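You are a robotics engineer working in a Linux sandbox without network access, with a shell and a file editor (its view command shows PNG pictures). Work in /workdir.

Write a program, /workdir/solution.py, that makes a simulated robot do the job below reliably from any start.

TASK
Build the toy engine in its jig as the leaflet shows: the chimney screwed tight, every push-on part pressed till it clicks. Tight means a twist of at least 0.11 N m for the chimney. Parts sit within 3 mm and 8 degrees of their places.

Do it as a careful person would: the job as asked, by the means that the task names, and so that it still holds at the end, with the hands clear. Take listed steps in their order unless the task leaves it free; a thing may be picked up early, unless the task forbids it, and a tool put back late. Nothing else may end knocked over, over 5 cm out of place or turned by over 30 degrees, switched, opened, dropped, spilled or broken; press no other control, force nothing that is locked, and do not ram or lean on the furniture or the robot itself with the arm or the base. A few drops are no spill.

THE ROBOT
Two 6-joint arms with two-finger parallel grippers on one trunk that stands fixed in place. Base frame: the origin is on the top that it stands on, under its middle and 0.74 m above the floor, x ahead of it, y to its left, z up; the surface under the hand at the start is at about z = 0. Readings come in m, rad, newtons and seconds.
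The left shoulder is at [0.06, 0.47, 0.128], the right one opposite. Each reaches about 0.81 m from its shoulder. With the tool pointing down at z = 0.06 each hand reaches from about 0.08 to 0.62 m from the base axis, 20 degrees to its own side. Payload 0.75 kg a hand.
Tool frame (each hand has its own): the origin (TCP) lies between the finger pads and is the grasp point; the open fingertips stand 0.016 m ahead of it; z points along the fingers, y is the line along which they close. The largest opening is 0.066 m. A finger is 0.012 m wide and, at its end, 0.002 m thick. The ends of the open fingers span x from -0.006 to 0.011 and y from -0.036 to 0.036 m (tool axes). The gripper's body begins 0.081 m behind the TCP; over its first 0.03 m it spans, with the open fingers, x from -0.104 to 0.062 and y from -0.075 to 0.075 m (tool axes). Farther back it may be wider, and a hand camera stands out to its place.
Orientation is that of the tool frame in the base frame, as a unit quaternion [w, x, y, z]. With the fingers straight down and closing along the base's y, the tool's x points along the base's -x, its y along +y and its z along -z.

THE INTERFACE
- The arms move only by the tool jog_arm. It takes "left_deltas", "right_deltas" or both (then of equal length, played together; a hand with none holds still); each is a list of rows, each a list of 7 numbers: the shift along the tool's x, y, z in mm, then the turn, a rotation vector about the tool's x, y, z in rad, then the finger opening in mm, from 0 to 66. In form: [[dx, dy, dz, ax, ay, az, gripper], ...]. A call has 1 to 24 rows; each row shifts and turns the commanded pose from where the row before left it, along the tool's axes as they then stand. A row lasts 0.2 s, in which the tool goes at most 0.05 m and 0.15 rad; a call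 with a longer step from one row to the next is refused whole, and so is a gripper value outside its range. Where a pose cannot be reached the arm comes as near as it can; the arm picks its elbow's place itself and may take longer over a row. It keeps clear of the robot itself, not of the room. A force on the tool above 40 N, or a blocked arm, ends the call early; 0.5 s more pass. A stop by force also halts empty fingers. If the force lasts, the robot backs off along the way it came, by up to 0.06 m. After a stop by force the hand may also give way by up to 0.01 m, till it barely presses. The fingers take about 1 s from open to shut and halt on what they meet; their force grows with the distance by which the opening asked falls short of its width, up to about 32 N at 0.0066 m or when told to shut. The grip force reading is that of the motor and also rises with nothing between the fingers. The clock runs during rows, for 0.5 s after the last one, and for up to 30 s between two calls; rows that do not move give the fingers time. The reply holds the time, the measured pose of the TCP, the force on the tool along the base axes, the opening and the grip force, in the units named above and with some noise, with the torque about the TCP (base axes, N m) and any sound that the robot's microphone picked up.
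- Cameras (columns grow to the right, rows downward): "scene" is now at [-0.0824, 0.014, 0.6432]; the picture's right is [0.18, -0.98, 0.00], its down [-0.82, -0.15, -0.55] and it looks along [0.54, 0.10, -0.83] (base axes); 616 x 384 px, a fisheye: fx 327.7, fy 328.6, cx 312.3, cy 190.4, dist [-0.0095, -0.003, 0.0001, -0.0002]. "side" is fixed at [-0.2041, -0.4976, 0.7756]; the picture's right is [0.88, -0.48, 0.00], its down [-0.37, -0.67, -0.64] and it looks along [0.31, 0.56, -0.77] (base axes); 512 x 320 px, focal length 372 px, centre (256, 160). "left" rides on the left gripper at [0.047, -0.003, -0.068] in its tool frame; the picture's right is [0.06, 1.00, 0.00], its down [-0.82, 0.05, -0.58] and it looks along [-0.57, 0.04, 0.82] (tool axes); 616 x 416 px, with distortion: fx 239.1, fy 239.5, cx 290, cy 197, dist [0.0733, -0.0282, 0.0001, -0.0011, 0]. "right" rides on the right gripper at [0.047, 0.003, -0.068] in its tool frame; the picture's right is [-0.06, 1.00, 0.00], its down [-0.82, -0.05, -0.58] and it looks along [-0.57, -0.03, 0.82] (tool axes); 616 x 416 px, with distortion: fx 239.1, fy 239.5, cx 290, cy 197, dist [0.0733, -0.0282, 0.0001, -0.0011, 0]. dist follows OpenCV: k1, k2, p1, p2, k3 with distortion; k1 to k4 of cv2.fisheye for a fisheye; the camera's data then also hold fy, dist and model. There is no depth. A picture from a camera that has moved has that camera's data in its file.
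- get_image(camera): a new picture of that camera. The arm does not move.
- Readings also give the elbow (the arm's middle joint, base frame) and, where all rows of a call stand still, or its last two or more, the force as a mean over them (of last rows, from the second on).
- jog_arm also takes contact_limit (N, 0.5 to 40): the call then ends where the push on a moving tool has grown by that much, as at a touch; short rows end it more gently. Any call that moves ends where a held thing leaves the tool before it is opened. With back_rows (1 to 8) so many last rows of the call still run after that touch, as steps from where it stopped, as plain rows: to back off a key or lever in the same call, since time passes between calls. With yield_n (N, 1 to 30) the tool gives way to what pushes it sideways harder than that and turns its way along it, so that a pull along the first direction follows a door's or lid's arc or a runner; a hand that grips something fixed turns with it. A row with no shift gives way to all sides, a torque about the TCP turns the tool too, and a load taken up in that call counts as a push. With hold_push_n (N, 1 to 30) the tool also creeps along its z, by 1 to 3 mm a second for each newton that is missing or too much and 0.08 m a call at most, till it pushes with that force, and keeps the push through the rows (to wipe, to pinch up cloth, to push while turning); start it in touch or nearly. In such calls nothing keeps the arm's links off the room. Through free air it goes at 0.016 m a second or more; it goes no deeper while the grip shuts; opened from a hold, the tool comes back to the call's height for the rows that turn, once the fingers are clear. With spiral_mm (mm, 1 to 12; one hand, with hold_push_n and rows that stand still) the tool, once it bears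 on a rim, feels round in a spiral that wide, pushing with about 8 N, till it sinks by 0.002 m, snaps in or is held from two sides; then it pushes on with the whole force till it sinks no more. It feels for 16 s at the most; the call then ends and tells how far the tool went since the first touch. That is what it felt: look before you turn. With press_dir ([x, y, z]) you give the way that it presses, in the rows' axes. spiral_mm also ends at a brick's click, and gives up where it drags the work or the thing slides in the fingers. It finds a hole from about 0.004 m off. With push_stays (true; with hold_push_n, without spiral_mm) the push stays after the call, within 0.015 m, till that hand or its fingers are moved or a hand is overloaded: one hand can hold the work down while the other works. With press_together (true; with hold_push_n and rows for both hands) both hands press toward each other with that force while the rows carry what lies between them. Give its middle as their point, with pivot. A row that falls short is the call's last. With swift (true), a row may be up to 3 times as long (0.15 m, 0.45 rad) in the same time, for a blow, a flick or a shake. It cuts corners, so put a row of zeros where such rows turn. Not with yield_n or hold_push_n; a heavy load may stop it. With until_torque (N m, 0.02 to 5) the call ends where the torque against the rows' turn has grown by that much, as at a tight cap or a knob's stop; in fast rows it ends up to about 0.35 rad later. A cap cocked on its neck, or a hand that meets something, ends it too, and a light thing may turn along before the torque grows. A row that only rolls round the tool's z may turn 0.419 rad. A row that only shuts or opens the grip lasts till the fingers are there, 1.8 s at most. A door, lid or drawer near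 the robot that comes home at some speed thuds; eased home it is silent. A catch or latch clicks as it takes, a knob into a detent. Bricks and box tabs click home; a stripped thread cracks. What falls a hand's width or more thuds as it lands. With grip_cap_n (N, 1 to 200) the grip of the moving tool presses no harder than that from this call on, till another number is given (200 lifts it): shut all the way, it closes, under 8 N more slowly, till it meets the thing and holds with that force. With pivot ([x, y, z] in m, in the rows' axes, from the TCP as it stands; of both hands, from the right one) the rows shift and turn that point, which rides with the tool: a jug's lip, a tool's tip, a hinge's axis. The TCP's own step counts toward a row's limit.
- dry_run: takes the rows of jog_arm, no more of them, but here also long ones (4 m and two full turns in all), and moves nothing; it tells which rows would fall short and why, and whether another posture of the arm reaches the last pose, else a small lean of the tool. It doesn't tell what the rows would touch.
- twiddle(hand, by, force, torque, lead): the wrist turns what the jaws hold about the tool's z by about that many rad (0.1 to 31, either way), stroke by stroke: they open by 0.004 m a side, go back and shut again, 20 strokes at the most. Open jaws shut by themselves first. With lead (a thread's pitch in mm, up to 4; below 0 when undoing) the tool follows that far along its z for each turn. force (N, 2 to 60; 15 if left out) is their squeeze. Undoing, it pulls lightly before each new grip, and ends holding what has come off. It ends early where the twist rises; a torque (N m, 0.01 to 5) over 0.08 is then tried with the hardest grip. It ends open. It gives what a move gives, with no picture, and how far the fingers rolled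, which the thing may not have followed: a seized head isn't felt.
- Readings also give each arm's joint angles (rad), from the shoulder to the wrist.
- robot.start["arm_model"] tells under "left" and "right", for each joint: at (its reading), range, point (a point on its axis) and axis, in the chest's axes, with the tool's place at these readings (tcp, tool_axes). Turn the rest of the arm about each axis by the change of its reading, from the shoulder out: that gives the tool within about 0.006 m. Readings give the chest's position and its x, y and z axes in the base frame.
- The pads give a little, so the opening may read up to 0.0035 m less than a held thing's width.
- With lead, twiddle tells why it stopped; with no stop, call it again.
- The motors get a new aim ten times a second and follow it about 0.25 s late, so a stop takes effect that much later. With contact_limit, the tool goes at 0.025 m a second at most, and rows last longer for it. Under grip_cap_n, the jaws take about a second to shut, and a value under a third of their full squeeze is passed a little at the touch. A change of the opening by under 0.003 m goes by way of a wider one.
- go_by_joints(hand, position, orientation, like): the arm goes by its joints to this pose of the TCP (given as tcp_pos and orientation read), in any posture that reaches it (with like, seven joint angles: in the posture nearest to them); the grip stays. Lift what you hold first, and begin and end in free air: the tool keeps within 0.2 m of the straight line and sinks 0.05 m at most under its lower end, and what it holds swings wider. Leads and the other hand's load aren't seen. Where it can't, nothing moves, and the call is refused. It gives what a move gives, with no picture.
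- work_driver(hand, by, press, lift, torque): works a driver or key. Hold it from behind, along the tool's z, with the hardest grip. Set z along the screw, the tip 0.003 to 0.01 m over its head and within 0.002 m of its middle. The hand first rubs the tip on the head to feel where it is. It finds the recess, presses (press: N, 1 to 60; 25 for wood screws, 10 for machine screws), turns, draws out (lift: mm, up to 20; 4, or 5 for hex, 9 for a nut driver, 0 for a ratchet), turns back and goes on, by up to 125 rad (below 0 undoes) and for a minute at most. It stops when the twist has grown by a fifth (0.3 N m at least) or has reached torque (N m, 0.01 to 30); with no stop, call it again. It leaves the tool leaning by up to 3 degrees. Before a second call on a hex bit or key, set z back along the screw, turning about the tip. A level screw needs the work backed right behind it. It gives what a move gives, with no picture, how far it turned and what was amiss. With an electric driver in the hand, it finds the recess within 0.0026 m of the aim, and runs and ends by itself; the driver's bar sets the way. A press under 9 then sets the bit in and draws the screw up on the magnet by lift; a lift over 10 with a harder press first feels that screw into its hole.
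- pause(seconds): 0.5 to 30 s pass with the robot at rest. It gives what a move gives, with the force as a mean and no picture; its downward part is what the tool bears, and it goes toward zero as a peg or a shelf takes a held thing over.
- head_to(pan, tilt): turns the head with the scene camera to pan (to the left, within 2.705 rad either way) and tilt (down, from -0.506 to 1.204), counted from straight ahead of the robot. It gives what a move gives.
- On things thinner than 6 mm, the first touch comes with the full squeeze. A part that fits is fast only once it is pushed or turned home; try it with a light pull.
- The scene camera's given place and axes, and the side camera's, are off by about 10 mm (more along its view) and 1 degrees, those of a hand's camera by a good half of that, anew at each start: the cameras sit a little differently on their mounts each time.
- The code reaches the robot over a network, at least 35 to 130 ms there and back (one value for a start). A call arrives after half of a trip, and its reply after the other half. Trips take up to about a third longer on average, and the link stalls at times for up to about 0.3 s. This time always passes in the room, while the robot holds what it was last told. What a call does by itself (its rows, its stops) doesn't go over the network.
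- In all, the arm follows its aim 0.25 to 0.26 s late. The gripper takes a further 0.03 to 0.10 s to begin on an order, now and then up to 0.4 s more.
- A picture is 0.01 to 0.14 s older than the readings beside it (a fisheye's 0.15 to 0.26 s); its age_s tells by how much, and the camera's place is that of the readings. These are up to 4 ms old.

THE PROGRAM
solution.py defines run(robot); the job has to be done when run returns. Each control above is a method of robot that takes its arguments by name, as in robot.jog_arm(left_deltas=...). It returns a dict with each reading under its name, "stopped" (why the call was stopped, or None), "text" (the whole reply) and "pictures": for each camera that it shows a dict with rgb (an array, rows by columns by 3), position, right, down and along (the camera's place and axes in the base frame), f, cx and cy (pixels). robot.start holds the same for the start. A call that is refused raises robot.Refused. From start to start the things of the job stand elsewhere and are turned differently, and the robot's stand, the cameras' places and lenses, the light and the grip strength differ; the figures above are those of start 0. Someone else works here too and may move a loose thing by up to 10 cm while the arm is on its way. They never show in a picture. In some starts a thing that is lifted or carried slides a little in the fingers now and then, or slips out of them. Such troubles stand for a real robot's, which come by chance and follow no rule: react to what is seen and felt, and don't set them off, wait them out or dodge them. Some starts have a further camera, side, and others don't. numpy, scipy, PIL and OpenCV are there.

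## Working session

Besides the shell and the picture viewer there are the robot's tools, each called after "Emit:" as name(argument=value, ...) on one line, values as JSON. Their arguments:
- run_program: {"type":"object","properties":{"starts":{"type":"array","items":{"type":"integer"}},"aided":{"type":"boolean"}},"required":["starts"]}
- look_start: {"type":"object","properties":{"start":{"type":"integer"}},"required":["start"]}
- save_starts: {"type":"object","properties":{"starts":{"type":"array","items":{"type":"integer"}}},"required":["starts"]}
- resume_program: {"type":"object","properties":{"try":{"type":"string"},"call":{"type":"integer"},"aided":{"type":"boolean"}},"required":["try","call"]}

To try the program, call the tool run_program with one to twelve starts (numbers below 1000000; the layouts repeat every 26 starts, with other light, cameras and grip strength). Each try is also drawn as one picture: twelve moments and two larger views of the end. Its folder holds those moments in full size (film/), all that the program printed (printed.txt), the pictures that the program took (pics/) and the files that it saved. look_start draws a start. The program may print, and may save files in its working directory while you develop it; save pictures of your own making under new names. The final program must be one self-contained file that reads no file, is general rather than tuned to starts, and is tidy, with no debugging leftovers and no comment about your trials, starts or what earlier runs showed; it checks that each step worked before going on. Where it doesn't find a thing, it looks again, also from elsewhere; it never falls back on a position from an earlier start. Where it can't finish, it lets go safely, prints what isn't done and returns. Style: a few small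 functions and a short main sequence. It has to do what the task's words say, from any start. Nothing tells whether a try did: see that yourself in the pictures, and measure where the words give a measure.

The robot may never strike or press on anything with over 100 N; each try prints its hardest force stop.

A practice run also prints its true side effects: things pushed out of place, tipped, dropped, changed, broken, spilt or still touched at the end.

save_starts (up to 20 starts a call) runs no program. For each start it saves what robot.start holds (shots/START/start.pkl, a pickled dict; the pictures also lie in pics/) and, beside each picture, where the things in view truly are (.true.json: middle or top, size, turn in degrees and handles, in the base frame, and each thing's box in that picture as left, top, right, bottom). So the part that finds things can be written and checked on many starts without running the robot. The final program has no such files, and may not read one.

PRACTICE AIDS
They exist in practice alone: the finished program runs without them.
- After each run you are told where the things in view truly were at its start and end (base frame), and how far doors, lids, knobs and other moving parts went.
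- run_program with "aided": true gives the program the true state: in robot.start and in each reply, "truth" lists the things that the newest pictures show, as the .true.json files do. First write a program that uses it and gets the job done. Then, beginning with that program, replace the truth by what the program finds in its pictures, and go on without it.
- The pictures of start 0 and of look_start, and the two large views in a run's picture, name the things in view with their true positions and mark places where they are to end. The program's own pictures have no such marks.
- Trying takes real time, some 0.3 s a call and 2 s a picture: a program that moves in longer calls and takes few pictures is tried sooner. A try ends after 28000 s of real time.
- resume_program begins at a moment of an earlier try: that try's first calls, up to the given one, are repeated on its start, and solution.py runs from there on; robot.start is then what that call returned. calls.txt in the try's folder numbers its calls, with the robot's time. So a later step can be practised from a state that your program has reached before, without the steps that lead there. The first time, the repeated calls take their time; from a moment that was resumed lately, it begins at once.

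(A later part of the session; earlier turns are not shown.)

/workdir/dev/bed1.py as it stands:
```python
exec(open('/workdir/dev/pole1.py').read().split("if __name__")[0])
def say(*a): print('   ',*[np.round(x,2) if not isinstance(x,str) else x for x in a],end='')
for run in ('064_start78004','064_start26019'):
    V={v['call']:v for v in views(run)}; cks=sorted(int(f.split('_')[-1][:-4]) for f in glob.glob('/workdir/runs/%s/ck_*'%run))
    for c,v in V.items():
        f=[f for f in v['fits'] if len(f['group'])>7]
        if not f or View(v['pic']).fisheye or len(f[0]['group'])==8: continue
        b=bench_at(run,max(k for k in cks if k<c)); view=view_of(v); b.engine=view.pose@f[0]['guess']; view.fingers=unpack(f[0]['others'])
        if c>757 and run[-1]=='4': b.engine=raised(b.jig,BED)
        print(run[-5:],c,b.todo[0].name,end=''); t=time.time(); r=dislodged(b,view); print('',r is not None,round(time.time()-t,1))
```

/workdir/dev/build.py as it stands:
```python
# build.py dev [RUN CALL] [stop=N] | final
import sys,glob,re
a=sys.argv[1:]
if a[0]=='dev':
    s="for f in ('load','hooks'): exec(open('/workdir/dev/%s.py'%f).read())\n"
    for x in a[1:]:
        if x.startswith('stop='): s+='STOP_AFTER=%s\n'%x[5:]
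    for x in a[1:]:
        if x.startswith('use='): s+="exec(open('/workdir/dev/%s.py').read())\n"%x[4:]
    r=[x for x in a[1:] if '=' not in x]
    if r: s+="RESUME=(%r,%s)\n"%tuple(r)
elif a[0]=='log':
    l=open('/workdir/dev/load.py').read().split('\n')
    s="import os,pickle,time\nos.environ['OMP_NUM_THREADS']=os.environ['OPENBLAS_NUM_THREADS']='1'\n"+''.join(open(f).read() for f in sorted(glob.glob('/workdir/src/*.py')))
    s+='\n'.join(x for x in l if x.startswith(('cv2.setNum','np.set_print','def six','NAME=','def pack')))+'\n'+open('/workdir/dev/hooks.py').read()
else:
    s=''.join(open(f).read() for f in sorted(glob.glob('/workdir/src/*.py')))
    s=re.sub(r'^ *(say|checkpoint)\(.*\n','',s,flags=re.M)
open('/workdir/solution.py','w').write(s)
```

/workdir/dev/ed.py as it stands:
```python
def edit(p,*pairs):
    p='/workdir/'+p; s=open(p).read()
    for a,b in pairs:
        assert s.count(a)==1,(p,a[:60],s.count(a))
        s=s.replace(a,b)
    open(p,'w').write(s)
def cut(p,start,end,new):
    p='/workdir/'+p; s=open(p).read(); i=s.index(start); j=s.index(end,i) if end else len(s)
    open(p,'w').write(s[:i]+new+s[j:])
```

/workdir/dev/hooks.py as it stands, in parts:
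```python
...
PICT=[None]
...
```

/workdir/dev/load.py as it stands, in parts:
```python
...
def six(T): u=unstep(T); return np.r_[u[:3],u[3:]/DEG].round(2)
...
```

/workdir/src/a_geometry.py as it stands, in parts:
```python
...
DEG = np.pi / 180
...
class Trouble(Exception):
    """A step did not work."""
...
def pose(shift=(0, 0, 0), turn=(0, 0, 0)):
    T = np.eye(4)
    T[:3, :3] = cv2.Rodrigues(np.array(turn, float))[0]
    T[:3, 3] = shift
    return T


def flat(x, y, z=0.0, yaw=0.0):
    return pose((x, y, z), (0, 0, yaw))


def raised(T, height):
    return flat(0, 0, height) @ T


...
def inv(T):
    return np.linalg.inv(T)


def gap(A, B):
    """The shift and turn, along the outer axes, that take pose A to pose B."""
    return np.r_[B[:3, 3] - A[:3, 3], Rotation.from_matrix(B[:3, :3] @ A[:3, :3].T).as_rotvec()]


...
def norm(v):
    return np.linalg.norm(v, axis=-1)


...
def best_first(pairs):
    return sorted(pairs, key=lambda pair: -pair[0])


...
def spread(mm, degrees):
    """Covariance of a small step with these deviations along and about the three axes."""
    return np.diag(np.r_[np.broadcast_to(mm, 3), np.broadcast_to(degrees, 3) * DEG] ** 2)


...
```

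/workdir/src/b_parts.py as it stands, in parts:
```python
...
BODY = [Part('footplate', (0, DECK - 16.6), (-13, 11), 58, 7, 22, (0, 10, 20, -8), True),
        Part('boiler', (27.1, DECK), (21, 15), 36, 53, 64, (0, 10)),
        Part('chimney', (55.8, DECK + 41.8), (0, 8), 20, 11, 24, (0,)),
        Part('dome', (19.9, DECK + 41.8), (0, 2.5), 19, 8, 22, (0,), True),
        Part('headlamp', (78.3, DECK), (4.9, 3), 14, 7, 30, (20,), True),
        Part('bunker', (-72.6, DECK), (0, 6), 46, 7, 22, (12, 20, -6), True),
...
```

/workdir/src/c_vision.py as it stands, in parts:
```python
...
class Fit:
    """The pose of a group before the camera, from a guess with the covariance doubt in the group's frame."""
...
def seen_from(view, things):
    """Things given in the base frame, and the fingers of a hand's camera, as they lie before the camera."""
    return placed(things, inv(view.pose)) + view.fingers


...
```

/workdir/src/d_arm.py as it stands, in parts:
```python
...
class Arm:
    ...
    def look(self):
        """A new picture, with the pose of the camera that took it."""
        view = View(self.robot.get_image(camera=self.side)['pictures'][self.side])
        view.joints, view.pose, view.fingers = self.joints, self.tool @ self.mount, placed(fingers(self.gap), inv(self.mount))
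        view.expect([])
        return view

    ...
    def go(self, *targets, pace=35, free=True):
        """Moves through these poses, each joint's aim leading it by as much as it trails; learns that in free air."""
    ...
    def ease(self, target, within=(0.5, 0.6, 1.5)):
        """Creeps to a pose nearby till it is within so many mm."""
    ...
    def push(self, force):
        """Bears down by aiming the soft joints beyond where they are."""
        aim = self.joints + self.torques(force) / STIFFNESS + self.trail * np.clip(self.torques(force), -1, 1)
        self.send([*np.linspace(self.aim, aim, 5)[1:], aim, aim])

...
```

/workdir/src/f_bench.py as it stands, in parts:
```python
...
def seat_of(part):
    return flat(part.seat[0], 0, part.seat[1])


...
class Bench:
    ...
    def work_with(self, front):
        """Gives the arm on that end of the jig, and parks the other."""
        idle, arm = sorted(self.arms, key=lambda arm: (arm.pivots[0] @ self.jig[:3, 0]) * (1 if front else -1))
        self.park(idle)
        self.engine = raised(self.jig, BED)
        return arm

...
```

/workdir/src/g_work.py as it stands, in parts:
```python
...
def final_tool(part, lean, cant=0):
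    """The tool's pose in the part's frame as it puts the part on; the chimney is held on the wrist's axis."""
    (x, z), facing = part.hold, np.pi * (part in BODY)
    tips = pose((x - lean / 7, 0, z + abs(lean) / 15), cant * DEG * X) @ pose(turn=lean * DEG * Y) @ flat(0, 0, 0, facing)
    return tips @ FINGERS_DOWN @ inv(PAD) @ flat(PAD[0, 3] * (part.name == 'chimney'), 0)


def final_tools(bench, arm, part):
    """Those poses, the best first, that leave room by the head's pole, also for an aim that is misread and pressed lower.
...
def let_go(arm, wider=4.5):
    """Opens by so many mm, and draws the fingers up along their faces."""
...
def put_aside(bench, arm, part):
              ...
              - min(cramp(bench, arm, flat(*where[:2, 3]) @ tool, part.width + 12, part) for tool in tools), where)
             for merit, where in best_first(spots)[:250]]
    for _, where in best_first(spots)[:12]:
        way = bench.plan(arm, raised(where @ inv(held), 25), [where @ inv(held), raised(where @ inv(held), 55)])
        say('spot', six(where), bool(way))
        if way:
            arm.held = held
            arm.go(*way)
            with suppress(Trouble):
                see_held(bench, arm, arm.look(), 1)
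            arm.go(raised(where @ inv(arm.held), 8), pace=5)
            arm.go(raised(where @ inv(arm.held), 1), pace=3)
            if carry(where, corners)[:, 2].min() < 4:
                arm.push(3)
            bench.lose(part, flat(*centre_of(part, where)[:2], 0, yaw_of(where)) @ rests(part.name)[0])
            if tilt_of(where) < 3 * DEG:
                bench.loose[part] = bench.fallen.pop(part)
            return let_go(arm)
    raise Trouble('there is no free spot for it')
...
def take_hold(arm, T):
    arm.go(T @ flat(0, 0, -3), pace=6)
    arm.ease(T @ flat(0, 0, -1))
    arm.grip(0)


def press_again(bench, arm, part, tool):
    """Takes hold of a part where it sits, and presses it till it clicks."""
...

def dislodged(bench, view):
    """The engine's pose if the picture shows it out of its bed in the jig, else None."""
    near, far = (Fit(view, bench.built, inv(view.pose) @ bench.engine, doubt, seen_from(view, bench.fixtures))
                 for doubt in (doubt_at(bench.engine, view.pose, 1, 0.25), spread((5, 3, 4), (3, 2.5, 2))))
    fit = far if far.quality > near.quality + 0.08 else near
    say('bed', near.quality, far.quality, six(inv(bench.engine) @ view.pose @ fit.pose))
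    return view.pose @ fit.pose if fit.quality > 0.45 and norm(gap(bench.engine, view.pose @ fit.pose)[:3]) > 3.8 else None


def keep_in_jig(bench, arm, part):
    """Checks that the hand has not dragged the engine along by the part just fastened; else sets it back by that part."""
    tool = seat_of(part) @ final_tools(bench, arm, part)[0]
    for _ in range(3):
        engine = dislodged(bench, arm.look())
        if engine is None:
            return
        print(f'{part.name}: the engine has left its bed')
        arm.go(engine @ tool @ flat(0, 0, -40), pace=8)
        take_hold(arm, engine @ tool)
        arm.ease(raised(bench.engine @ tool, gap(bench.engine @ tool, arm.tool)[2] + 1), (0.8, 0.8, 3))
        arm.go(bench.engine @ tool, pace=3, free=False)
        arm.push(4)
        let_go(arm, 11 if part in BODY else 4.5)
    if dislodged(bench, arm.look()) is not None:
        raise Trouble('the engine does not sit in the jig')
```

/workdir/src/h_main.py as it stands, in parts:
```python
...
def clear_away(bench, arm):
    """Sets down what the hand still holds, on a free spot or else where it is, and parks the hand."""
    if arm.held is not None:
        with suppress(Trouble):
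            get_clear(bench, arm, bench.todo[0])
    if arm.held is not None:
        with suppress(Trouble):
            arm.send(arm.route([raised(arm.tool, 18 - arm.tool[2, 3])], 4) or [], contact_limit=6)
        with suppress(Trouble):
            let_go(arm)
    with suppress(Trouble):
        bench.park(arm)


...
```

```bash
cd /workdir; cat > /tmp/e.py <<'E'
exec(open('dev/ed.py').read())
s=open('src/g_work.py').read(); s=s[:s.index('def dislodged(')]
s+='''def dislodged(bench, view):
    """The engine's pose if the picture shows it perched on one of the jig's walls, else None."""
    def fit_at(T, mm, degrees):
        return Fit(view, bench.built, inv(view.pose) @ bench.engine @ T, spread(mm, degrees), seen_from(view, bench.fixtures))

    perches = [pose((4 * x, 3 * y, 4.7), (12 * y * DEG, -3 * x * DEG, 0)) for x, y in ((1, 0), (-1, 0), (0, 1), (0, -1))]
    fits = [(0.08, fit_at(np.eye(4), 1.2, 0.3)), *[(0, fit_at(T, (2.5, 1.5, 1.5), (2, 1, 1))) for T in perches]]
    _, fit = best_first((bonus + fit.quality, fit) for bonus, fit in fits)[0]
    say('bed', [round(fit.quality, 2) for _, fit in fits], six(inv(bench.engine) @ view.pose @ fit.pose))
    return view.pose @ fit.pose if fit.quality > 0.45 and norm(gap(bench.engine, view.pose @ fit.pose)[:3]) > 3.8 else None


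def keep_in_jig(bench, arm, part):
    """Checks that the hand has not dragged the engine along by the part just fastened; else sets it back by that part."""
    tool = seat_of(part) @ final_tools(bench, arm, part)[0]
    for _ in range(4):
        engine = dislodged(bench, arm.look())
        if engine is None:
            return
        print(f'{part.name}: the engine has left its bed in the jig')
        with suppress(Trouble):
            arm.opening = min(part.width + 10, 66)
            arm.go(engine @ tool @ flat(0, 0, -40), pace=8)
            take_hold(arm, engine @ tool)
            arm.ease(raised(bench.engine @ tool, gap(bench.engine @ tool, arm.tool)[2] + 1), (0.8, 0.8, 3))
            arm.go(bench.engine @ tool, pace=3, free=False)
            arm.push(4)
        let_go(arm, 11 if part in BODY else 4.5)
    raise Trouble('the engine does not sit in the jig')
'''
open('src/g_work.py','w').write(s)
edit('src/h_main.py',
("""contact_limit=6)
        with suppress(Trouble):
            let_go(arm)
""","""contact_limit=6)
    if arm.opening == 0:
        with suppress(Trouble):
            let_go(arm)
"""),
("""            with suppress(Trouble):
                press_again(bench, bench.work_with(front=part not in (cab, footplate)), part, final_tool(part, part.leans[0]))
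""","""            arm = bench.work_with(front=part not in (cab, footplate))
            try:
                press_again(bench, arm, part, final_tool(part, part.leans[0]))
            except Trouble:
                clear_away(bench, arm)
"""))
E
python /tmp/e.py; python dev/bed1.py | grep -E 'True|roof|headlamp'; cat > dev/exp_bed.py <<'E'
# starts >= 104000: practice harness that displaces the engine by the part just fastened; others: the normal program
_keep=keep_in_jig; START=int(os.getcwd().split('start')[-1]); RNG=np.random.default_rng(START)
def keep_in_jig(bench,arm,part):
    _keep(bench,arm,part)
    if START<104000 or (part.name not in('cab','bunker') and RNG.random()<.4): return
    tool=seat_of(part)@final_tools(bench,arm,part)[0]
    x,y=(np.sign(part.seat[0]) if abs(part.seat[0])>10 else RNG.choice([-1,1]),0) if RNG.random()<.8 else (0,RNG.choice([-1,1]))
    P=pose((6*x,5*y,4.7),(12*y*DEG,-3*x*DEG,0)); T=bench.engine@P@tool; say('DISPLACE',part.name,x,y)
    with suppress(Trouble):
        arm.opening=min(part.width+10,66); arm.go(bench.engine@tool@flat(0,0,-40),pace=8); take_hold(arm,bench.engine@tool)
        arm.go(raised(arm.tool,T[2,3]-arm.tool[2,3]+6),raised(T,6),pace=3,free=False); arm.go(T,pace=3,free=False)
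    let_go(arm,11 if part in BODY else 4.5)
    _keep(bench,arm,part)
_dis=dislodged
def dislodged(bench,view):
    r=_dis(bench,view); tr=PICT[0]; tr=tr['things'] if isinstance(tr,dict) else tr
    say('TRUTH',r is not None,[(t['name'][-9:],np.round(np.array(t['centre'])*1000,1).tolist()) for t in tr if t['name'] in('engine chassis','red footplate')])
    return r
E
python dev/build.py dev use=exp_bed
```

```text
78004 631 headlamp    bed [0.57 0.41 0.53 0.23 0.25] [-0.23  0.36  0.42  0.02 -0.04  0.03] False 0.6
78004 634 headlamp    bed [0.63 0.46 0.56 0.15 0.22] [-0.12  0.07  0.6  -0.03 -0.04  0.02] False 0.7
78004 640 headlamp    bed [0.45 0.19 0.44 0.15 0.19] [-0.2   0.53 -0.47  0.    0.05  0.05] False 0.7
78004 773 roof    bed [0.37 0.39 0.73 0.3  0.34] [-4.07  0.59  5.46 -0.47  3.07  0.17] True 0.7
78004 775 roof    bed [0.42 0.4  0.63 0.29 0.37] [-4.19  0.83  4.7  -0.11  2.94  0.12] True 0.6
78004 782 roof    bed [0.35 0.4  0.57 0.37 0.36] [-4.23  0.37  4.84 -0.11  2.78  0.12] True 0.6
26019 606 headlamp    bed [0.66 0.4  0.6  0.31 0.32] [ 1.15 -0.82 -0.16  0.07  0.07  0.16] False 0.7
26019 608 headlamp    bed [0.52 0.21 0.43 0.14 0.16] [ 0.26  0.2   0.39  0.02 -0.05  0.06] False 0.7
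26019 612 headlamp    bed [0.37 0.11 0.39 0.11 0.12] [-0.01  0.33 -0.71 -0.08  0.07  0.01] False 0.7
26019 722 roof    bed [0.58 0.49 0.43 0.32 0.34] [-0.03  0.35 -0.01  0.04  0.02 -0.06] False 0.7
26019 726 roof    bed [0.53 0.36 0.38 0.25 0.26] [-0.54  0.16 -0.02  0.01 -0.05  0.03] False 0.6
26019 733 roof    bed [0.5  0.26 0.38 0.26 0.24] [-0.28 -0.22 -0.33  0.02 -0.02  0.05] False 0.6
```

Emit:
run_program(starts=[104000,104005,104011,104016,104020,78004,78009,78018,78025,78010], aided=true)

```text
start 104000: the program ran to its end; ended at 1147 s after 773 calls; force stops 0; side effects: none; picture: runs/065_start104000/film.png
truly, at the start (base frame, m): engine chassis middle [0.041, 0.218, 0.012], turned -92.0 degrees; geared wheelset middle [0.14, 0.26, 0.026], turned -90.0 degrees; plain wheelset middle [0.14, 0.312, 0.026], turned -90.0 degrees; plain wheelset middle [0.14, 0.208, 0.026], turned -90.0 degrees; engine motor middle [0.243, 0.106, 0.008], turned -106.0 degrees; ballast weight middle [0.251, 0.272, 0.011], turned -56.0 degrees; green boiler middle [0.116, -0.173, 0.025], turned -94.0 degrees; green cell middle [0.153, 0.377, 0.007], turned -119.0 degrees; red footplate middle [0.033, -0.177, 0.035], turned -93.0 degrees; chimney middle [0.247, -0.082, 0.015], turned -101.0 degrees; yellow dome middle [0.275, -0.217, 0.009], turned -60.0 degrees; headlamp middle [0.171, -0.298, 0.009], turned -109.0 degrees; blue cab middle [0.084, -0.314, 0.022], turned -106.0 degrees; cab roof middle [0.297, -0.164, 0.007], turned -91.0 degrees; coal bunker middle [0.376, -0.173, 0.012], turned -68.0 degrees; engine leaflet middle [0.413, 0.096, 0.133], turned -89.0 degrees
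truly, at the end (base frame, m): engine chassis middle [0.165, 0.023, 0.038], turned -90.0 degrees; geared wheelset middle [0.165, 0.056, 0.032], turned -90.0 degrees; plain wheelset middle [0.164, 0.012, 0.035], turned -90.0 degrees; plain wheelset middle [0.165, -0.032, 0.037], turned -90.0 degrees; engine motor middle [0.165, 0.073, 0.039], turned -90.0 degrees; ballast weight middle [0.165, -0.049, 0.044], turned -91.0 degrees; green boiler middle [0.165, -0.009, 0.084], turned -90.0 degrees; green cell middle [0.165, 0.013, 0.045], turned -90.0 degrees; red footplate middle [0.165, 0.018, 0.076], turned -90.0 degrees; chimney middle [0.165, -0.036, 0.118], turned -123.0 degrees; yellow dome middle [0.275, -0.217, 0.009], turned -60.0 degrees; headlamp middle [0.171, -0.298, 0.009], turned -109.0 degrees; blue cab middle [0.084, -0.314, 0.022], turned -106.0 degrees; cab roof middle [0.297, -0.164, 0.007], turned -91.0 degrees; coal bunker middle [0.376, -0.173, 0.012], turned -68.0 degrees; small parts carton middle [0.545, 0.48, 0.065], turned -84.0 degrees
cell: out of reach
cell: the engine has left its bed in the jig
footplate: the engine has left its bed in the jig
chimney: the engine has left its bed in the jig
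chimney: the engine has left its bed in the jig
chimney: the engine has left its bed in the jig
chimney: the engine has left its bed in the jig
Stopped: the engine does not sit in the jig. Not put on: dome, headlamp, bunker, cab, roof

start 104005: the program ran to its end; ended at 1063 s after 654 calls; force stops 0; side effects: none; picture: runs/065_start104005/film.png
truly, at the start (base frame, m): engine chassis middle [-0.003, 0.283, 0.012], turned -92.0 degrees; geared wheelset middle [0.14, 0.26, 0.026], turned -90.0 degrees; plain wheelset middle [0.14, 0.312, 0.026], turned -90.0 degrees; plain wheelset middle [0.14, 0.208, 0.026], turned -90.0 degrees; engine motor middle [0.292, 0.061, 0.008], turned -56.0 degrees; ballast weight middle [0.195, 0.203, 0.011], turned -89.0 degrees; green boiler middle [0.169, -0.166, 0.025], turned -87.0 degrees; green cell middle [0.274, 0.255, 0.007], turned -100.0 degrees; red footplate middle [-0.001, -0.239, 0.035], turned -95.0 degrees; chimney middle [0.323, -0.055, 0.015], turned -75.0 degrees; yellow dome middle [0.249, -0.199, 0.009], turned -52.0 degrees; headlamp middle [0.267, -0.143, 0.009], turned -83.0 degrees; blue cab middle [0.116, -0.259, 0.022], turned -102.0 degrees; cab roof middle [0.329, -0.128, 0.007], turned -107.0 degrees; coal bunker middle [0.304, -0.23, 0.012], turned -92.0 degrees; engine leaflet middle [0.497, 0.085, 0.133], turned -89.0 degrees
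truly, at the end (base frame, m): engine chassis middle [0.165, 0.022, 0.038], turned -89.0 degrees; geared wheelset middle [0.164, 0.055, 0.032], turned -90.0 degrees; plain wheelset middle [0.165, 0.011, 0.035], turned -89.0 degrees; plain wheelset middle [0.165, -0.033, 0.037], turned -90.0 degrees; engine motor middle [0.165, 0.072, 0.039], turned -89.0 degrees; ballast weight middle [0.166, -0.051, 0.044], turned -89.0 degrees; green boiler middle [0.166, -0.009, 0.084], turned -89.0 degrees; green cell middle [0.165, 0.013, 0.045], turned -89.0 degrees; red footplate middle [0.165, 0.018, 0.076], turned -89.0 degrees; chimney middle [0.166, -0.036, 0.118], turned -107.0 degrees; yellow dome middle [0.249, -0.199, 0.009], turned -52.0 degrees; headlamp middle [0.267, -0.143, 0.009], turned -83.0 degrees; blue cab middle [0.116, -0.259, 0.022], turned -102.0 degrees; cab roof middle [0.329, -0.128, 0.007], turned -107.0 degrees; coal bunker middle [0.304, -0.23, 0.012], turned -92.0 degrees; small parts carton middle [0.545, 0.48, 0.065], turned -84.0 degrees
chimney: the engine has left its bed in the jig
chimney: the engine has left its bed in the jig
chimney: the engine has left its bed in the jig
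chimney: the engine has left its bed in the jig
Stopped: the engine does not sit in the jig. Not put on: dome, headlamp, bunker, cab, roof

start 104011: the program ran to its end; ended at 1046 s after 646 calls; force stops 0; side effects: none; picture: runs/065_start104011/film.png
truly, at the start (base frame, m): engine chassis middle [0.006, 0.245, 0.012], turned -95.0 degrees; geared wheelset middle [0.14, 0.26, 0.026], turned -90.0 degrees; plain wheelset middle [0.14, 0.312, 0.026], turned -90.0 degrees; plain wheelset middle [0.14, 0.208, 0.026], turned -90.0 degrees; engine motor middle [0.341, 0.102, 0.008], turned -71.0 degrees; ballast weight middle [0.307, 0.258, 0.011], turned -81.0 degrees; green boiler middle [0.142, -0.161, 0.025], turned -90.0 degrees; green cell middle [0.376, 0.307, 0.007], turned -113.0 degrees; red footplate middle [0.055, -0.235, 0.035], turned -96.0 degrees; chimney middle [0.313, -0.077, 0.015], turned -88.0 degrees; yellow dome middle [0.241, -0.071, 0.009], turned -69.0 degrees; headlamp middle [0.204, -0.271, 0.009], turned -68.0 degrees; blue cab middle [0.2, -0.348, 0.022], turned -98.0 degrees; cab roof middle [0.307, -0.152, 0.007], turned -55.0 degrees; coal bunker middle [0.284, -0.236, 0.012], turned -65.0 degrees; engine leaflet middle [0.502, 0.036, 0.133], turned -98.0 degrees
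truly, at the end (base frame, m): engine chassis middle [0.165, 0.023, 0.038], turned -90.0 degrees; geared wheelset middle [0.164, 0.055, 0.032], turned -90.0 degrees; plain wheelset middle [0.164, 0.012, 0.035], turned -90.0 degrees; plain wheelset middle [0.165, -0.032, 0.037], turned -90.0 degrees; engine motor middle [0.164, 0.072, 0.039], turned -89.0 degrees; ballast weight middle [0.165, -0.05, 0.044], turned -90.0 degrees; green boiler middle [0.165, -0.009, 0.084], turned -90.0 degrees; green cell middle [0.165, 0.013, 0.045], turned -90.0 degrees; red footplate middle [0.165, 0.018, 0.076], turned -90.0 degrees; chimney middle [0.165, -0.036, 0.118], turned -106.0 degrees; yellow dome middle [0.241, -0.071, 0.009], turned -69.0 degrees; headlamp middle [0.204, -0.271, 0.009], turned -68.0 degrees; blue cab middle [0.2, -0.348, 0.022], turned -98.0 degrees; cab roof middle [0.307, -0.152, 0.007], turned -55.0 degrees; coal bunker middle [0.284, -0.236, 0.012], turned -65.0 degrees; small parts carton middle [0.545, 0.48, 0.065], turned -84.0 degrees
weight: it has been moved
chimney: the engine has left its bed in the jig
chimney: the engine has left its bed in the jig
chimney: the engine has left its bed in the jig
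chimney: the engine has left its bed in the jig
Stopped: the engine does not sit in the jig. Not put on: dome, headlamp, bunker, cab, roof

start 104016: the program ran to its end; ended at 2355 s after 1493 calls; force stops 0; side effects: none; picture: runs/065_start104016/film.png
truly, at the start (base frame, m): engine chassis middle [0.189, -0.23, 0.012], turned 90.0 degrees; geared wheelset middle [0.11, -0.21, 0.026], turned 90.0 degrees; plain wheelset middle [0.11, -0.262, 0.026], turned 90.0 degrees; plain wheelset middle [0.11, -0.158, 0.026], turned 90.0 degrees; engine motor middle [-0.067, -0.086, 0.008], turned 87.0 degrees; ballast weight middle [0.052, -0.198, 0.011], turned 82.0 degrees; green boiler middle [0.158, 0.205, 0.025], turned 75.0 degrees; green cell middle [0.019, -0.328, 0.007], turned 106.0 degrees; red footplate middle [0.243, 0.156, 0.035], turned 86.0 degrees; chimney middle [0.081, 0.243, 0.015], turned 100.0 degrees; yellow dome middle [0.031, 0.176, 0.009], turned 66.0 degrees; headlamp middle [-0.104, 0.266, 0.009], turned 97.0 degrees; blue cab middle [0.23, 0.367, 0.022], turned 77.0 degrees; cab roof middle [-0.063, 0.159, 0.007], turned 65.0 degrees; coal bunker middle [-0.092, 0.324, 0.012], turned 74.0 degrees
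truly, at the end (base frame, m): engine chassis middle [0.085, 0.024, 0.034], turned 90.0 degrees; geared wheelset middle [0.085, -0.01, 0.03], turned 90.0 degrees; plain wheelset middle [0.085, 0.034, 0.03], turned 90.0 degrees; plain wheelset middle [0.086, 0.078, 0.03], turned 90.0 degrees; engine motor middle [0.085, -0.026, 0.038], turned 89.0 degrees; ballast weight middle [0.085, 0.096, 0.035], turned 0.0 degrees; green boiler middle [0.085, 0.057, 0.079], turned 90.0 degrees; green cell middle [0.085, 0.034, 0.04], turned 90.0 degrees; red footplate middle [0.085, 0.03, 0.072], turned 90.0 degrees; chimney middle [0.085, 0.086, 0.11], turned 78.0 degrees; yellow dome middle [0.085, 0.05, 0.105], turned 70.0 degrees; headlamp middle [0.085, 0.109, 0.063], turned 91.0 degrees; blue cab middle [0.085, -0.009, 0.076], turned 90.0 degrees; cab roof middle [0.085, -0.009, 0.099], turned 90.0 degrees; coal bunker middle [0.086, -0.095, 0.015], turned -82.0 degrees; label feeder middle [0.054, 0.77, 0.038], turned 90.0 degrees
footplate: the engine has left its bed in the jig
boiler: stopped in row 6 (left hand): the held thing left the tool; the commanded pose is now the measured one
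chimney: the engine has left its bed in the jig
chimney: the engine has left its bed in the jig
chimney: the engine has left its bed in the jig
dome: the engine has left its bed in the jig
dome: the engine has left its bed in the jig
dome: the engine has left its bed in the jig
headlamp: the engine has left its bed in the jig
cab: the engine has left its bed in the jig
cab: the engine has left its bed in the jig
A push-on part has come loose.

start 104020: the program ran to its end; ended at 1049 s after 637 calls; force stops 0; side effects: none; picture: runs/065_start104020/film.png
truly, at the start (base frame, m): engine chassis middle [0.028, 0.221, 0.012], turned -107.0 degrees; geared wheelset middle [0.14, 0.26, 0.026], turned -90.0 degrees; plain wheelset middle [0.14, 0.312, 0.026], turned -90.0 degrees; plain wheelset middle [0.14, 0.208, 0.026], turned -90.0 degrees; engine motor middle [0.306, 0.159, 0.008], turned -107.0 degrees; ballast weight middle [0.329, 0.217, 0.011], turned -79.0 degrees; green boiler middle [0.087, -0.21, 0.025], turned -65.0 degrees; green cell middle [0.277, 0.348, 0.007], turned -63.0 degrees; red footplate middle [-0.001, -0.165, 0.035], turned -88.0 degrees; chimney middle [0.201, -0.149, 0.015], turned -84.0 degrees; yellow dome middle [0.304, -0.192, 0.009], turned -89.0 degrees; headlamp middle [0.137, -0.286, 0.009], turned -106.0 degrees; blue cab middle [0.035, -0.316, 0.022], turned -69.0 degrees; cab roof middle [0.286, -0.106, 0.007], turned -90.0 degrees; coal bunker middle [0.29, -0.239, 0.012], turned -123.0 degrees; engine leaflet middle [0.483, 0.041, 0.133], turned -84.0 degrees
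truly, at the end (base frame, m): engine chassis middle [0.164, 0.023, 0.038], turned -90.0 degrees; geared wheelset middle [0.164, 0.057, 0.032], turned -90.0 degrees; plain wheelset middle [0.163, 0.013, 0.035], turned -90.0 degrees; plain wheelset middle [0.163, -0.031, 0.037], turned -91.0 degrees; engine motor middle [0.165, 0.074, 0.039], turned -90.0 degrees; ballast weight middle [0.164, -0.048, 0.043], turned -90.0 degrees; green boiler middle [0.164, -0.008, 0.084], turned -90.0 degrees; green cell middle [0.164, 0.014, 0.045], turned -90.0 degrees; red footplate middle [0.164, 0.019, 0.076], turned -90.0 degrees; chimney middle [0.164, -0.035, 0.118], turned -99.0 degrees; yellow dome middle [0.304, -0.192, 0.009], turned -89.0 degrees; headlamp middle [0.137, -0.286, 0.009], turned -106.0 degrees; blue cab middle [0.035, -0.316, 0.022], turned -69.0 degrees; cab roof middle [0.286, -0.106, 0.007], turned -90.0 degrees; coal bunker middle [0.29, -0.239, 0.012], turned -123.0 degrees; small parts carton middle [0.545, 0.48, 0.065], turned -84.0 degrees
chimney: the engine has left its bed in the jig
chimney: the engine has left its bed in the jig
chimney: the engine has left its bed in the jig
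chimney: the engine has left its bed in the jig
Stopped: the engine does not sit in the jig. Not put on: dome, headlamp, bunker, cab, roof

start 78004: the program ran to its end; ended at 1261 s after 839 calls; force stops 0; side effects: none; picture: runs/065_start78004/film.png
truly, at the start (base frame, m): engine chassis middle [0.06, 0.299, 0.012], turned -100.0 degrees; geared wheelset middle [0.14, 0.26, 0.026], turned -90.0 degrees; plain wheelset middle [0.14, 0.312, 0.026], turned -90.0 degrees; plain wheelset middle [0.14, 0.208, 0.026], turned -90.0 degrees; engine motor middle [0.283, 0.098, 0.008], turned -88.0 degrees; ballast weight middle [0.331, 0.239, 0.011], turned -84.0 degrees; green boiler middle [0.16, -0.206, 0.025], turned -100.0 degrees; green cell middle [0.294, 0.318, 0.007], turned -119.0 degrees; red footplate middle [0.015, -0.203, 0.035], turned -83.0 degrees; chimney middle [0.346, -0.08, 0.015], turned -80.0 degrees; yellow dome middle [0.226, -0.175, 0.009], turned -89.0 degrees; headlamp middle [0.111, -0.165, 0.009], turned -95.0 degrees; blue cab middle [0.14, -0.348, 0.022], turned -113.0 degrees; cab roof middle [0.294, -0.143, 0.007], turned -86.0 degrees; coal bunker middle [0.285, -0.307, 0.012], turned -107.0 degrees; engine leaflet middle [0.498, -0.112, 0.133], turned -98.0 degrees
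truly, at the end (base frame, m): engine chassis middle [0.165, 0.027, 0.034], turned -90.0 degrees; geared wheelset middle [0.165, 0.06, 0.03], turned -90.0 degrees; plain wheelset middle [0.164, 0.016, 0.03], turned -89.0 degrees; plain wheelset middle [0.164, -0.028, 0.03], turned -90.0 degrees; engine motor middle [0.164, 0.076, 0.038], turned -90.0 degrees; ballast weight middle [0.164, -0.046, 0.035], turned -90.0 degrees; green boiler middle [0.165, -0.007, 0.079], turned -90.0 degrees; green cell middle [0.165, 0.017, 0.04], turned -90.0 degrees; red footplate middle [0.165, 0.02, 0.072], turned -90.0 degrees; chimney middle [0.165, -0.036, 0.11], turned -98.0 degrees; yellow dome middle [0.165, 0.0, 0.105], turned -87.0 degrees; headlamp middle [0.165, -0.059, 0.063], turned -90.0 degrees; blue cab middle [0.165, 0.059, 0.076], turned -90.0 degrees; cab roof middle [0.165, 0.059, 0.099], turned -90.0 degrees; coal bunker middle [0.165, 0.093, 0.066], turned -90.0 degrees; small parts carton middle [0.545, 0.48, 0.065], turned -84.0 degrees
boiler: it has been moved
The engine is built.

start 78009: the program ran to its end; ended at 1190 s after 798 calls; force stops 0; side effects: none; picture: runs/065_start78009/film.png
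truly, at the start (base frame, m): engine chassis middle [-0.004, 0.175, 0.012], turned -91.0 degrees; geared wheelset middle [0.14, 0.26, 0.026], turned -90.0 degrees; plain wheelset middle [0.14, 0.312, 0.026], turned -90.0 degrees; plain wheelset middle [0.14, 0.208, 0.026], turned -90.0 degrees; engine motor middle [0.325, 0.07, 0.008], turned -96.0 degrees; ballast weight middle [0.317, 0.223, 0.011], turned -107.0 degrees; green boiler middle [0.137, -0.174, 0.025], turned -106.0 degrees; green cell middle [0.371, 0.23, 0.007], turned -69.0 degrees; red footplate middle [0.024, -0.175, 0.035], turned -93.0 degrees; chimney middle [0.243, -0.026, 0.015], turned -61.0 degrees; yellow dome middle [0.286, -0.096, 0.009], turned -63.0 degrees; headlamp middle [0.255, -0.255, 0.009], turned -67.0 degrees; blue cab middle [0.164, -0.296, 0.022], turned -121.0 degrees; cab roof middle [0.34, -0.159, 0.007], turned -92.0 degrees; coal bunker middle [0.329, -0.283, 0.012], turned -117.0 degrees; engine leaflet middle [0.509, 0.008, 0.133], turned -93.0 degrees
truly, at the end (base frame, m): engine chassis middle [0.165, 0.026, 0.034], turned -90.0 degrees; geared wheelset middle [0.164, 0.06, 0.03], turned -90.0 degrees; plain wheelset middle [0.164, 0.015, 0.03], turned -90.0 degrees; plain wheelset middle [0.165, -0.029, 0.03], turned -89.0 degrees; engine motor middle [0.165, 0.076, 0.038], turned -90.0 degrees; ballast weight middle [0.166, -0.046, 0.035], turned -90.0 degrees; green boiler middle [0.165, -0.008, 0.079], turned -90.0 degrees; green cell middle [0.165, 0.016, 0.04], turned -90.0 degrees; red footplate middle [0.165, 0.019, 0.072], turned -90.0 degrees; chimney middle [0.165, -0.037, 0.11], turned -142.0 degrees; yellow dome middle [0.165, -0.001, 0.105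], turned -60.0 degrees; headlamp middle [0.165, -0.059, 0.063], turned -90.0 degrees; blue cab middle [0.165, 0.058, 0.076], turned -90.0 degrees; cab roof middle [0.165, 0.058, 0.099], turned -90.0 degrees; coal bunker middle [0.165, 0.092, 0.066], turned -90.0 degrees; small parts carton middle [0.545, 0.48, 0.065], turned -84.0 degrees
The engine is built.

start 78018: the program ran to its end; ended at 1158 s after 772 calls; force stops 0; side effects: none; picture: runs/065_start78018/film.png
truly, at the start (base frame, m): engine chassis middle [0.031, 0.253, 0.012], turned -116.0 degrees; geared wheelset middle [0.14, 0.26, 0.026], turned -90.0 degrees; plain wheelset middle [0.14, 0.312, 0.026], turned -90.0 degrees; plain wheelset middle [0.14, 0.208, 0.026], turned -90.0 degrees; engine motor middle [0.237, 0.219, 0.008], turned -93.0 degrees; ballast weight middle [0.281, 0.248, 0.011], turned -100.0 degrees; green boiler middle [0.137, -0.16, 0.025], turned -80.0 degrees; green cell middle [0.183, 0.379, 0.007], turned -59.0 degrees; red footplate middle [0.035, -0.15, 0.035], turned -81.0 degrees; chimney middle [0.252, -0.054, 0.015], turned -94.0 degrees; yellow dome middle [0.226, -0.201, 0.009], turned -85.0 degrees; headlamp middle [0.256, -0.144, 0.009], turned -97.0 degrees; blue cab middle [0.1, -0.305, 0.022], turned -81.0 degrees; cab roof middle [0.316, -0.169, 0.007], turned -79.0 degrees; coal bunker middle [0.405, -0.19, 0.012], turned -126.0 degrees; engine leaflet middle [0.448, 0.113, 0.133], turned -103.0 degrees
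truly, at the end (base frame, m): engine chassis middle [0.164, 0.026, 0.034], turned -90.0 degrees; geared wheelset middle [0.164, 0.06, 0.03], turned -90.0 degrees; plain wheelset middle [0.164, 0.016, 0.03], turned -90.0 degrees; plain wheelset middle [0.164, -0.028, 0.03], turned -90.0 degrees; engine motor middle [0.164, 0.076, 0.038], turned -91.0 degrees; ballast weight middle [0.165, -0.046, 0.035], turned -90.0 degrees; green boiler middle [0.164, -0.008, 0.079], turned -90.0 degrees; green cell middle [0.164, 0.016, 0.04], turned -90.0 degrees; red footplate middle [0.164, 0.02, 0.072], turned -90.0 degrees; chimney middle [0.164, -0.036, 0.11], turned -104.0 degrees; yellow dome middle [0.164, -0.001, 0.105], turned -83.0 degrees; headlamp middle [0.164, -0.059, 0.063], turned -90.0 degrees; blue cab middle [0.164, 0.059, 0.076], turned -90.0 degrees; cab roof middle [0.164, 0.059, 0.099], turned -90.0 degrees; coal bunker middle [0.164, 0.092, 0.066], turned -90.0 degrees; small parts carton middle [0.545, 0.48, 0.065], turned -84.0 degrees
boiler: stopped in row 6 (right hand): the held thing left the tool; the commanded pose is now the measured one
The engine is built.

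start 78025: the program ran to its end; ended at 1218 s after 814 calls; force stops 0; side effects: none; picture: runs/065_start78025/film.png
truly, at the start (base frame, m): engine chassis middle [0.02, 0.203, 0.012], turned -98.0 degrees; geared wheelset middle [0.14, 0.26, 0.026], turned -90.0 degrees; plain wheelset middle [0.14, 0.312, 0.026], turned -90.0 degrees; plain wheelset middle [0.14, 0.208, 0.026], turned -90.0 degrees; engine motor middle [0.209, 0.234, 0.008], turned -98.0 degrees; ballast weight middle [0.289, 0.129, 0.011], turned -82.0 degrees; green boiler middle [0.168, -0.174, 0.025], turned -94.0 degrees; green cell middle [0.281, 0.36, 0.007], turned -79.0 degrees; red footplate middle [0.031, -0.234, 0.035], turned -83.0 degrees; chimney middle [0.116, -0.186, 0.015], turned -111.0 degrees; yellow dome middle [0.251, -0.166, 0.009], turned -114.0 degrees; headlamp middle [0.235, -0.129, 0.009], turned -94.0 degrees; blue cab middle [0.169, -0.331, 0.022], turned -67.0 degrees; cab roof middle [0.33, -0.164, 0.007], turned -60.0 degrees; coal bunker middle [0.264, -0.31, 0.012], turned -75.0 degrees; engine leaflet middle [0.455, 0.104, 0.133], turned -92.0 degrees
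truly, at the end (base frame, m): engine chassis middle [0.164, 0.026, 0.034], turned -90.0 degrees; geared wheelset middle [0.165, 0.059, 0.03], turned -90.0 degrees; plain wheelset middle [0.165, 0.015, 0.03], turned -90.0 degrees; plain wheelset middle [0.164, -0.029, 0.03], turned -90.0 degrees; engine motor middle [0.165, 0.076, 0.038], turned -89.0 degrees; ballast weight middle [0.165, -0.046, 0.035], turned -90.0 degrees; green boiler middle [0.165, -0.008, 0.079], turned -90.0 degrees; green cell middle [0.164, 0.016, 0.04], turned -90.0 degrees; red footplate middle [0.164, 0.019, 0.072], turned -90.0 degrees; chimney middle [0.164, -0.037, 0.11], turned -152.0 degrees; yellow dome middle [0.165, -0.001, 0.105], turned -113.0 degrees; headlamp middle [0.164, -0.059, 0.063], turned -90.0 degrees; blue cab middle [0.164, 0.058, 0.076], turned 90.0 degrees; cab roof middle [0.164, 0.058, 0.099], turned -90.0 degrees; coal bunker middle [0.164, 0.092, 0.066], turned -90.0 degrees; small parts carton middle [0.545, 0.48, 0.065], turned -84.0 degrees
cab: out of reach
The engine is built.

start 78010: the program ran to its end; ended at 1190 s after 763 calls; force stops 0; side effects: none; picture: runs/065_start78010/film.png
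truly, at the start (base frame, m): engine chassis middle [0.047, 0.294, 0.012], turned -82.0 degrees; geared wheelset middle [0.14, 0.26, 0.026], turned -90.0 degrees; plain wheelset middle [0.14, 0.312, 0.026], turned -90.0 degrees; plain wheelset middle [0.14, 0.208, 0.026], turned -90.0 degrees; engine motor middle [0.273, 0.142, 0.008], turned -88.0 degrees; ballast weight middle [0.2, 0.229, 0.011], turned -86.0 degrees; green boiler middle [0.078, -0.092, 0.025], turned -84.0 degrees; green cell middle [0.174, 0.382, 0.007], turned -69.0 degrees; red footplate middle [0.048, -0.258, 0.035], turned -98.0 degrees; chimney middle [0.259, -0.061, 0.015], turned -75.0 degrees; yellow dome middle [0.24, -0.143, 0.009], turned -98.0 degrees; headlamp middle [0.227, -0.226, 0.009], turned -118.0 degrees; blue cab middle [0.195, -0.326, 0.022], turned -115.0 degrees; cab roof middle [0.339, -0.187, 0.007], turned -94.0 degrees; coal bunker middle [0.158, -0.139, 0.012], turned -109.0 degrees; engine leaflet middle [0.453, 0.097, 0.133], turned -74.0 degrees
truly, at the end (base frame, m): engine chassis middle [0.165, 0.026, 0.034], turned -90.0 degrees; geared wheelset middle [0.164, 0.059, 0.03], turned -90.0 degrees; plain wheelset middle [0.164, 0.015, 0.03], turned -90.0 degrees; plain wheelset middle [0.164, -0.029, 0.03], turned -90.0 degrees; engine motor middle [0.164, 0.076, 0.038], turned -90.0 degrees; ballast weight middle [0.165, -0.047, 0.035], turned -90.0 degrees; green boiler middle [0.164, -0.008, 0.079], turned -90.0 degrees; green cell middle [0.165, 0.016, 0.04], turned -90.0 degrees; red footplate middle [0.165, 0.019, 0.072], turned -90.0 degrees; chimney middle [0.165, -0.037, 0.11], turned -97.0 degrees; yellow dome middle [0.164, -0.001, 0.105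], turned -103.0 degrees; headlamp middle [0.165, -0.059, 0.063], turned -90.0 degrees; blue cab middle [0.165, 0.058, 0.076], turned -90.0 degrees; cab roof middle [0.165, 0.058, 0.099], turned -90.0 degrees; coal bunker middle [0.165, 0.092, 0.066], turned -90.0 degrees; small parts carton middle [0.545, 0.48, 0.065], turned -84.0 degrees
The engine is built.
```

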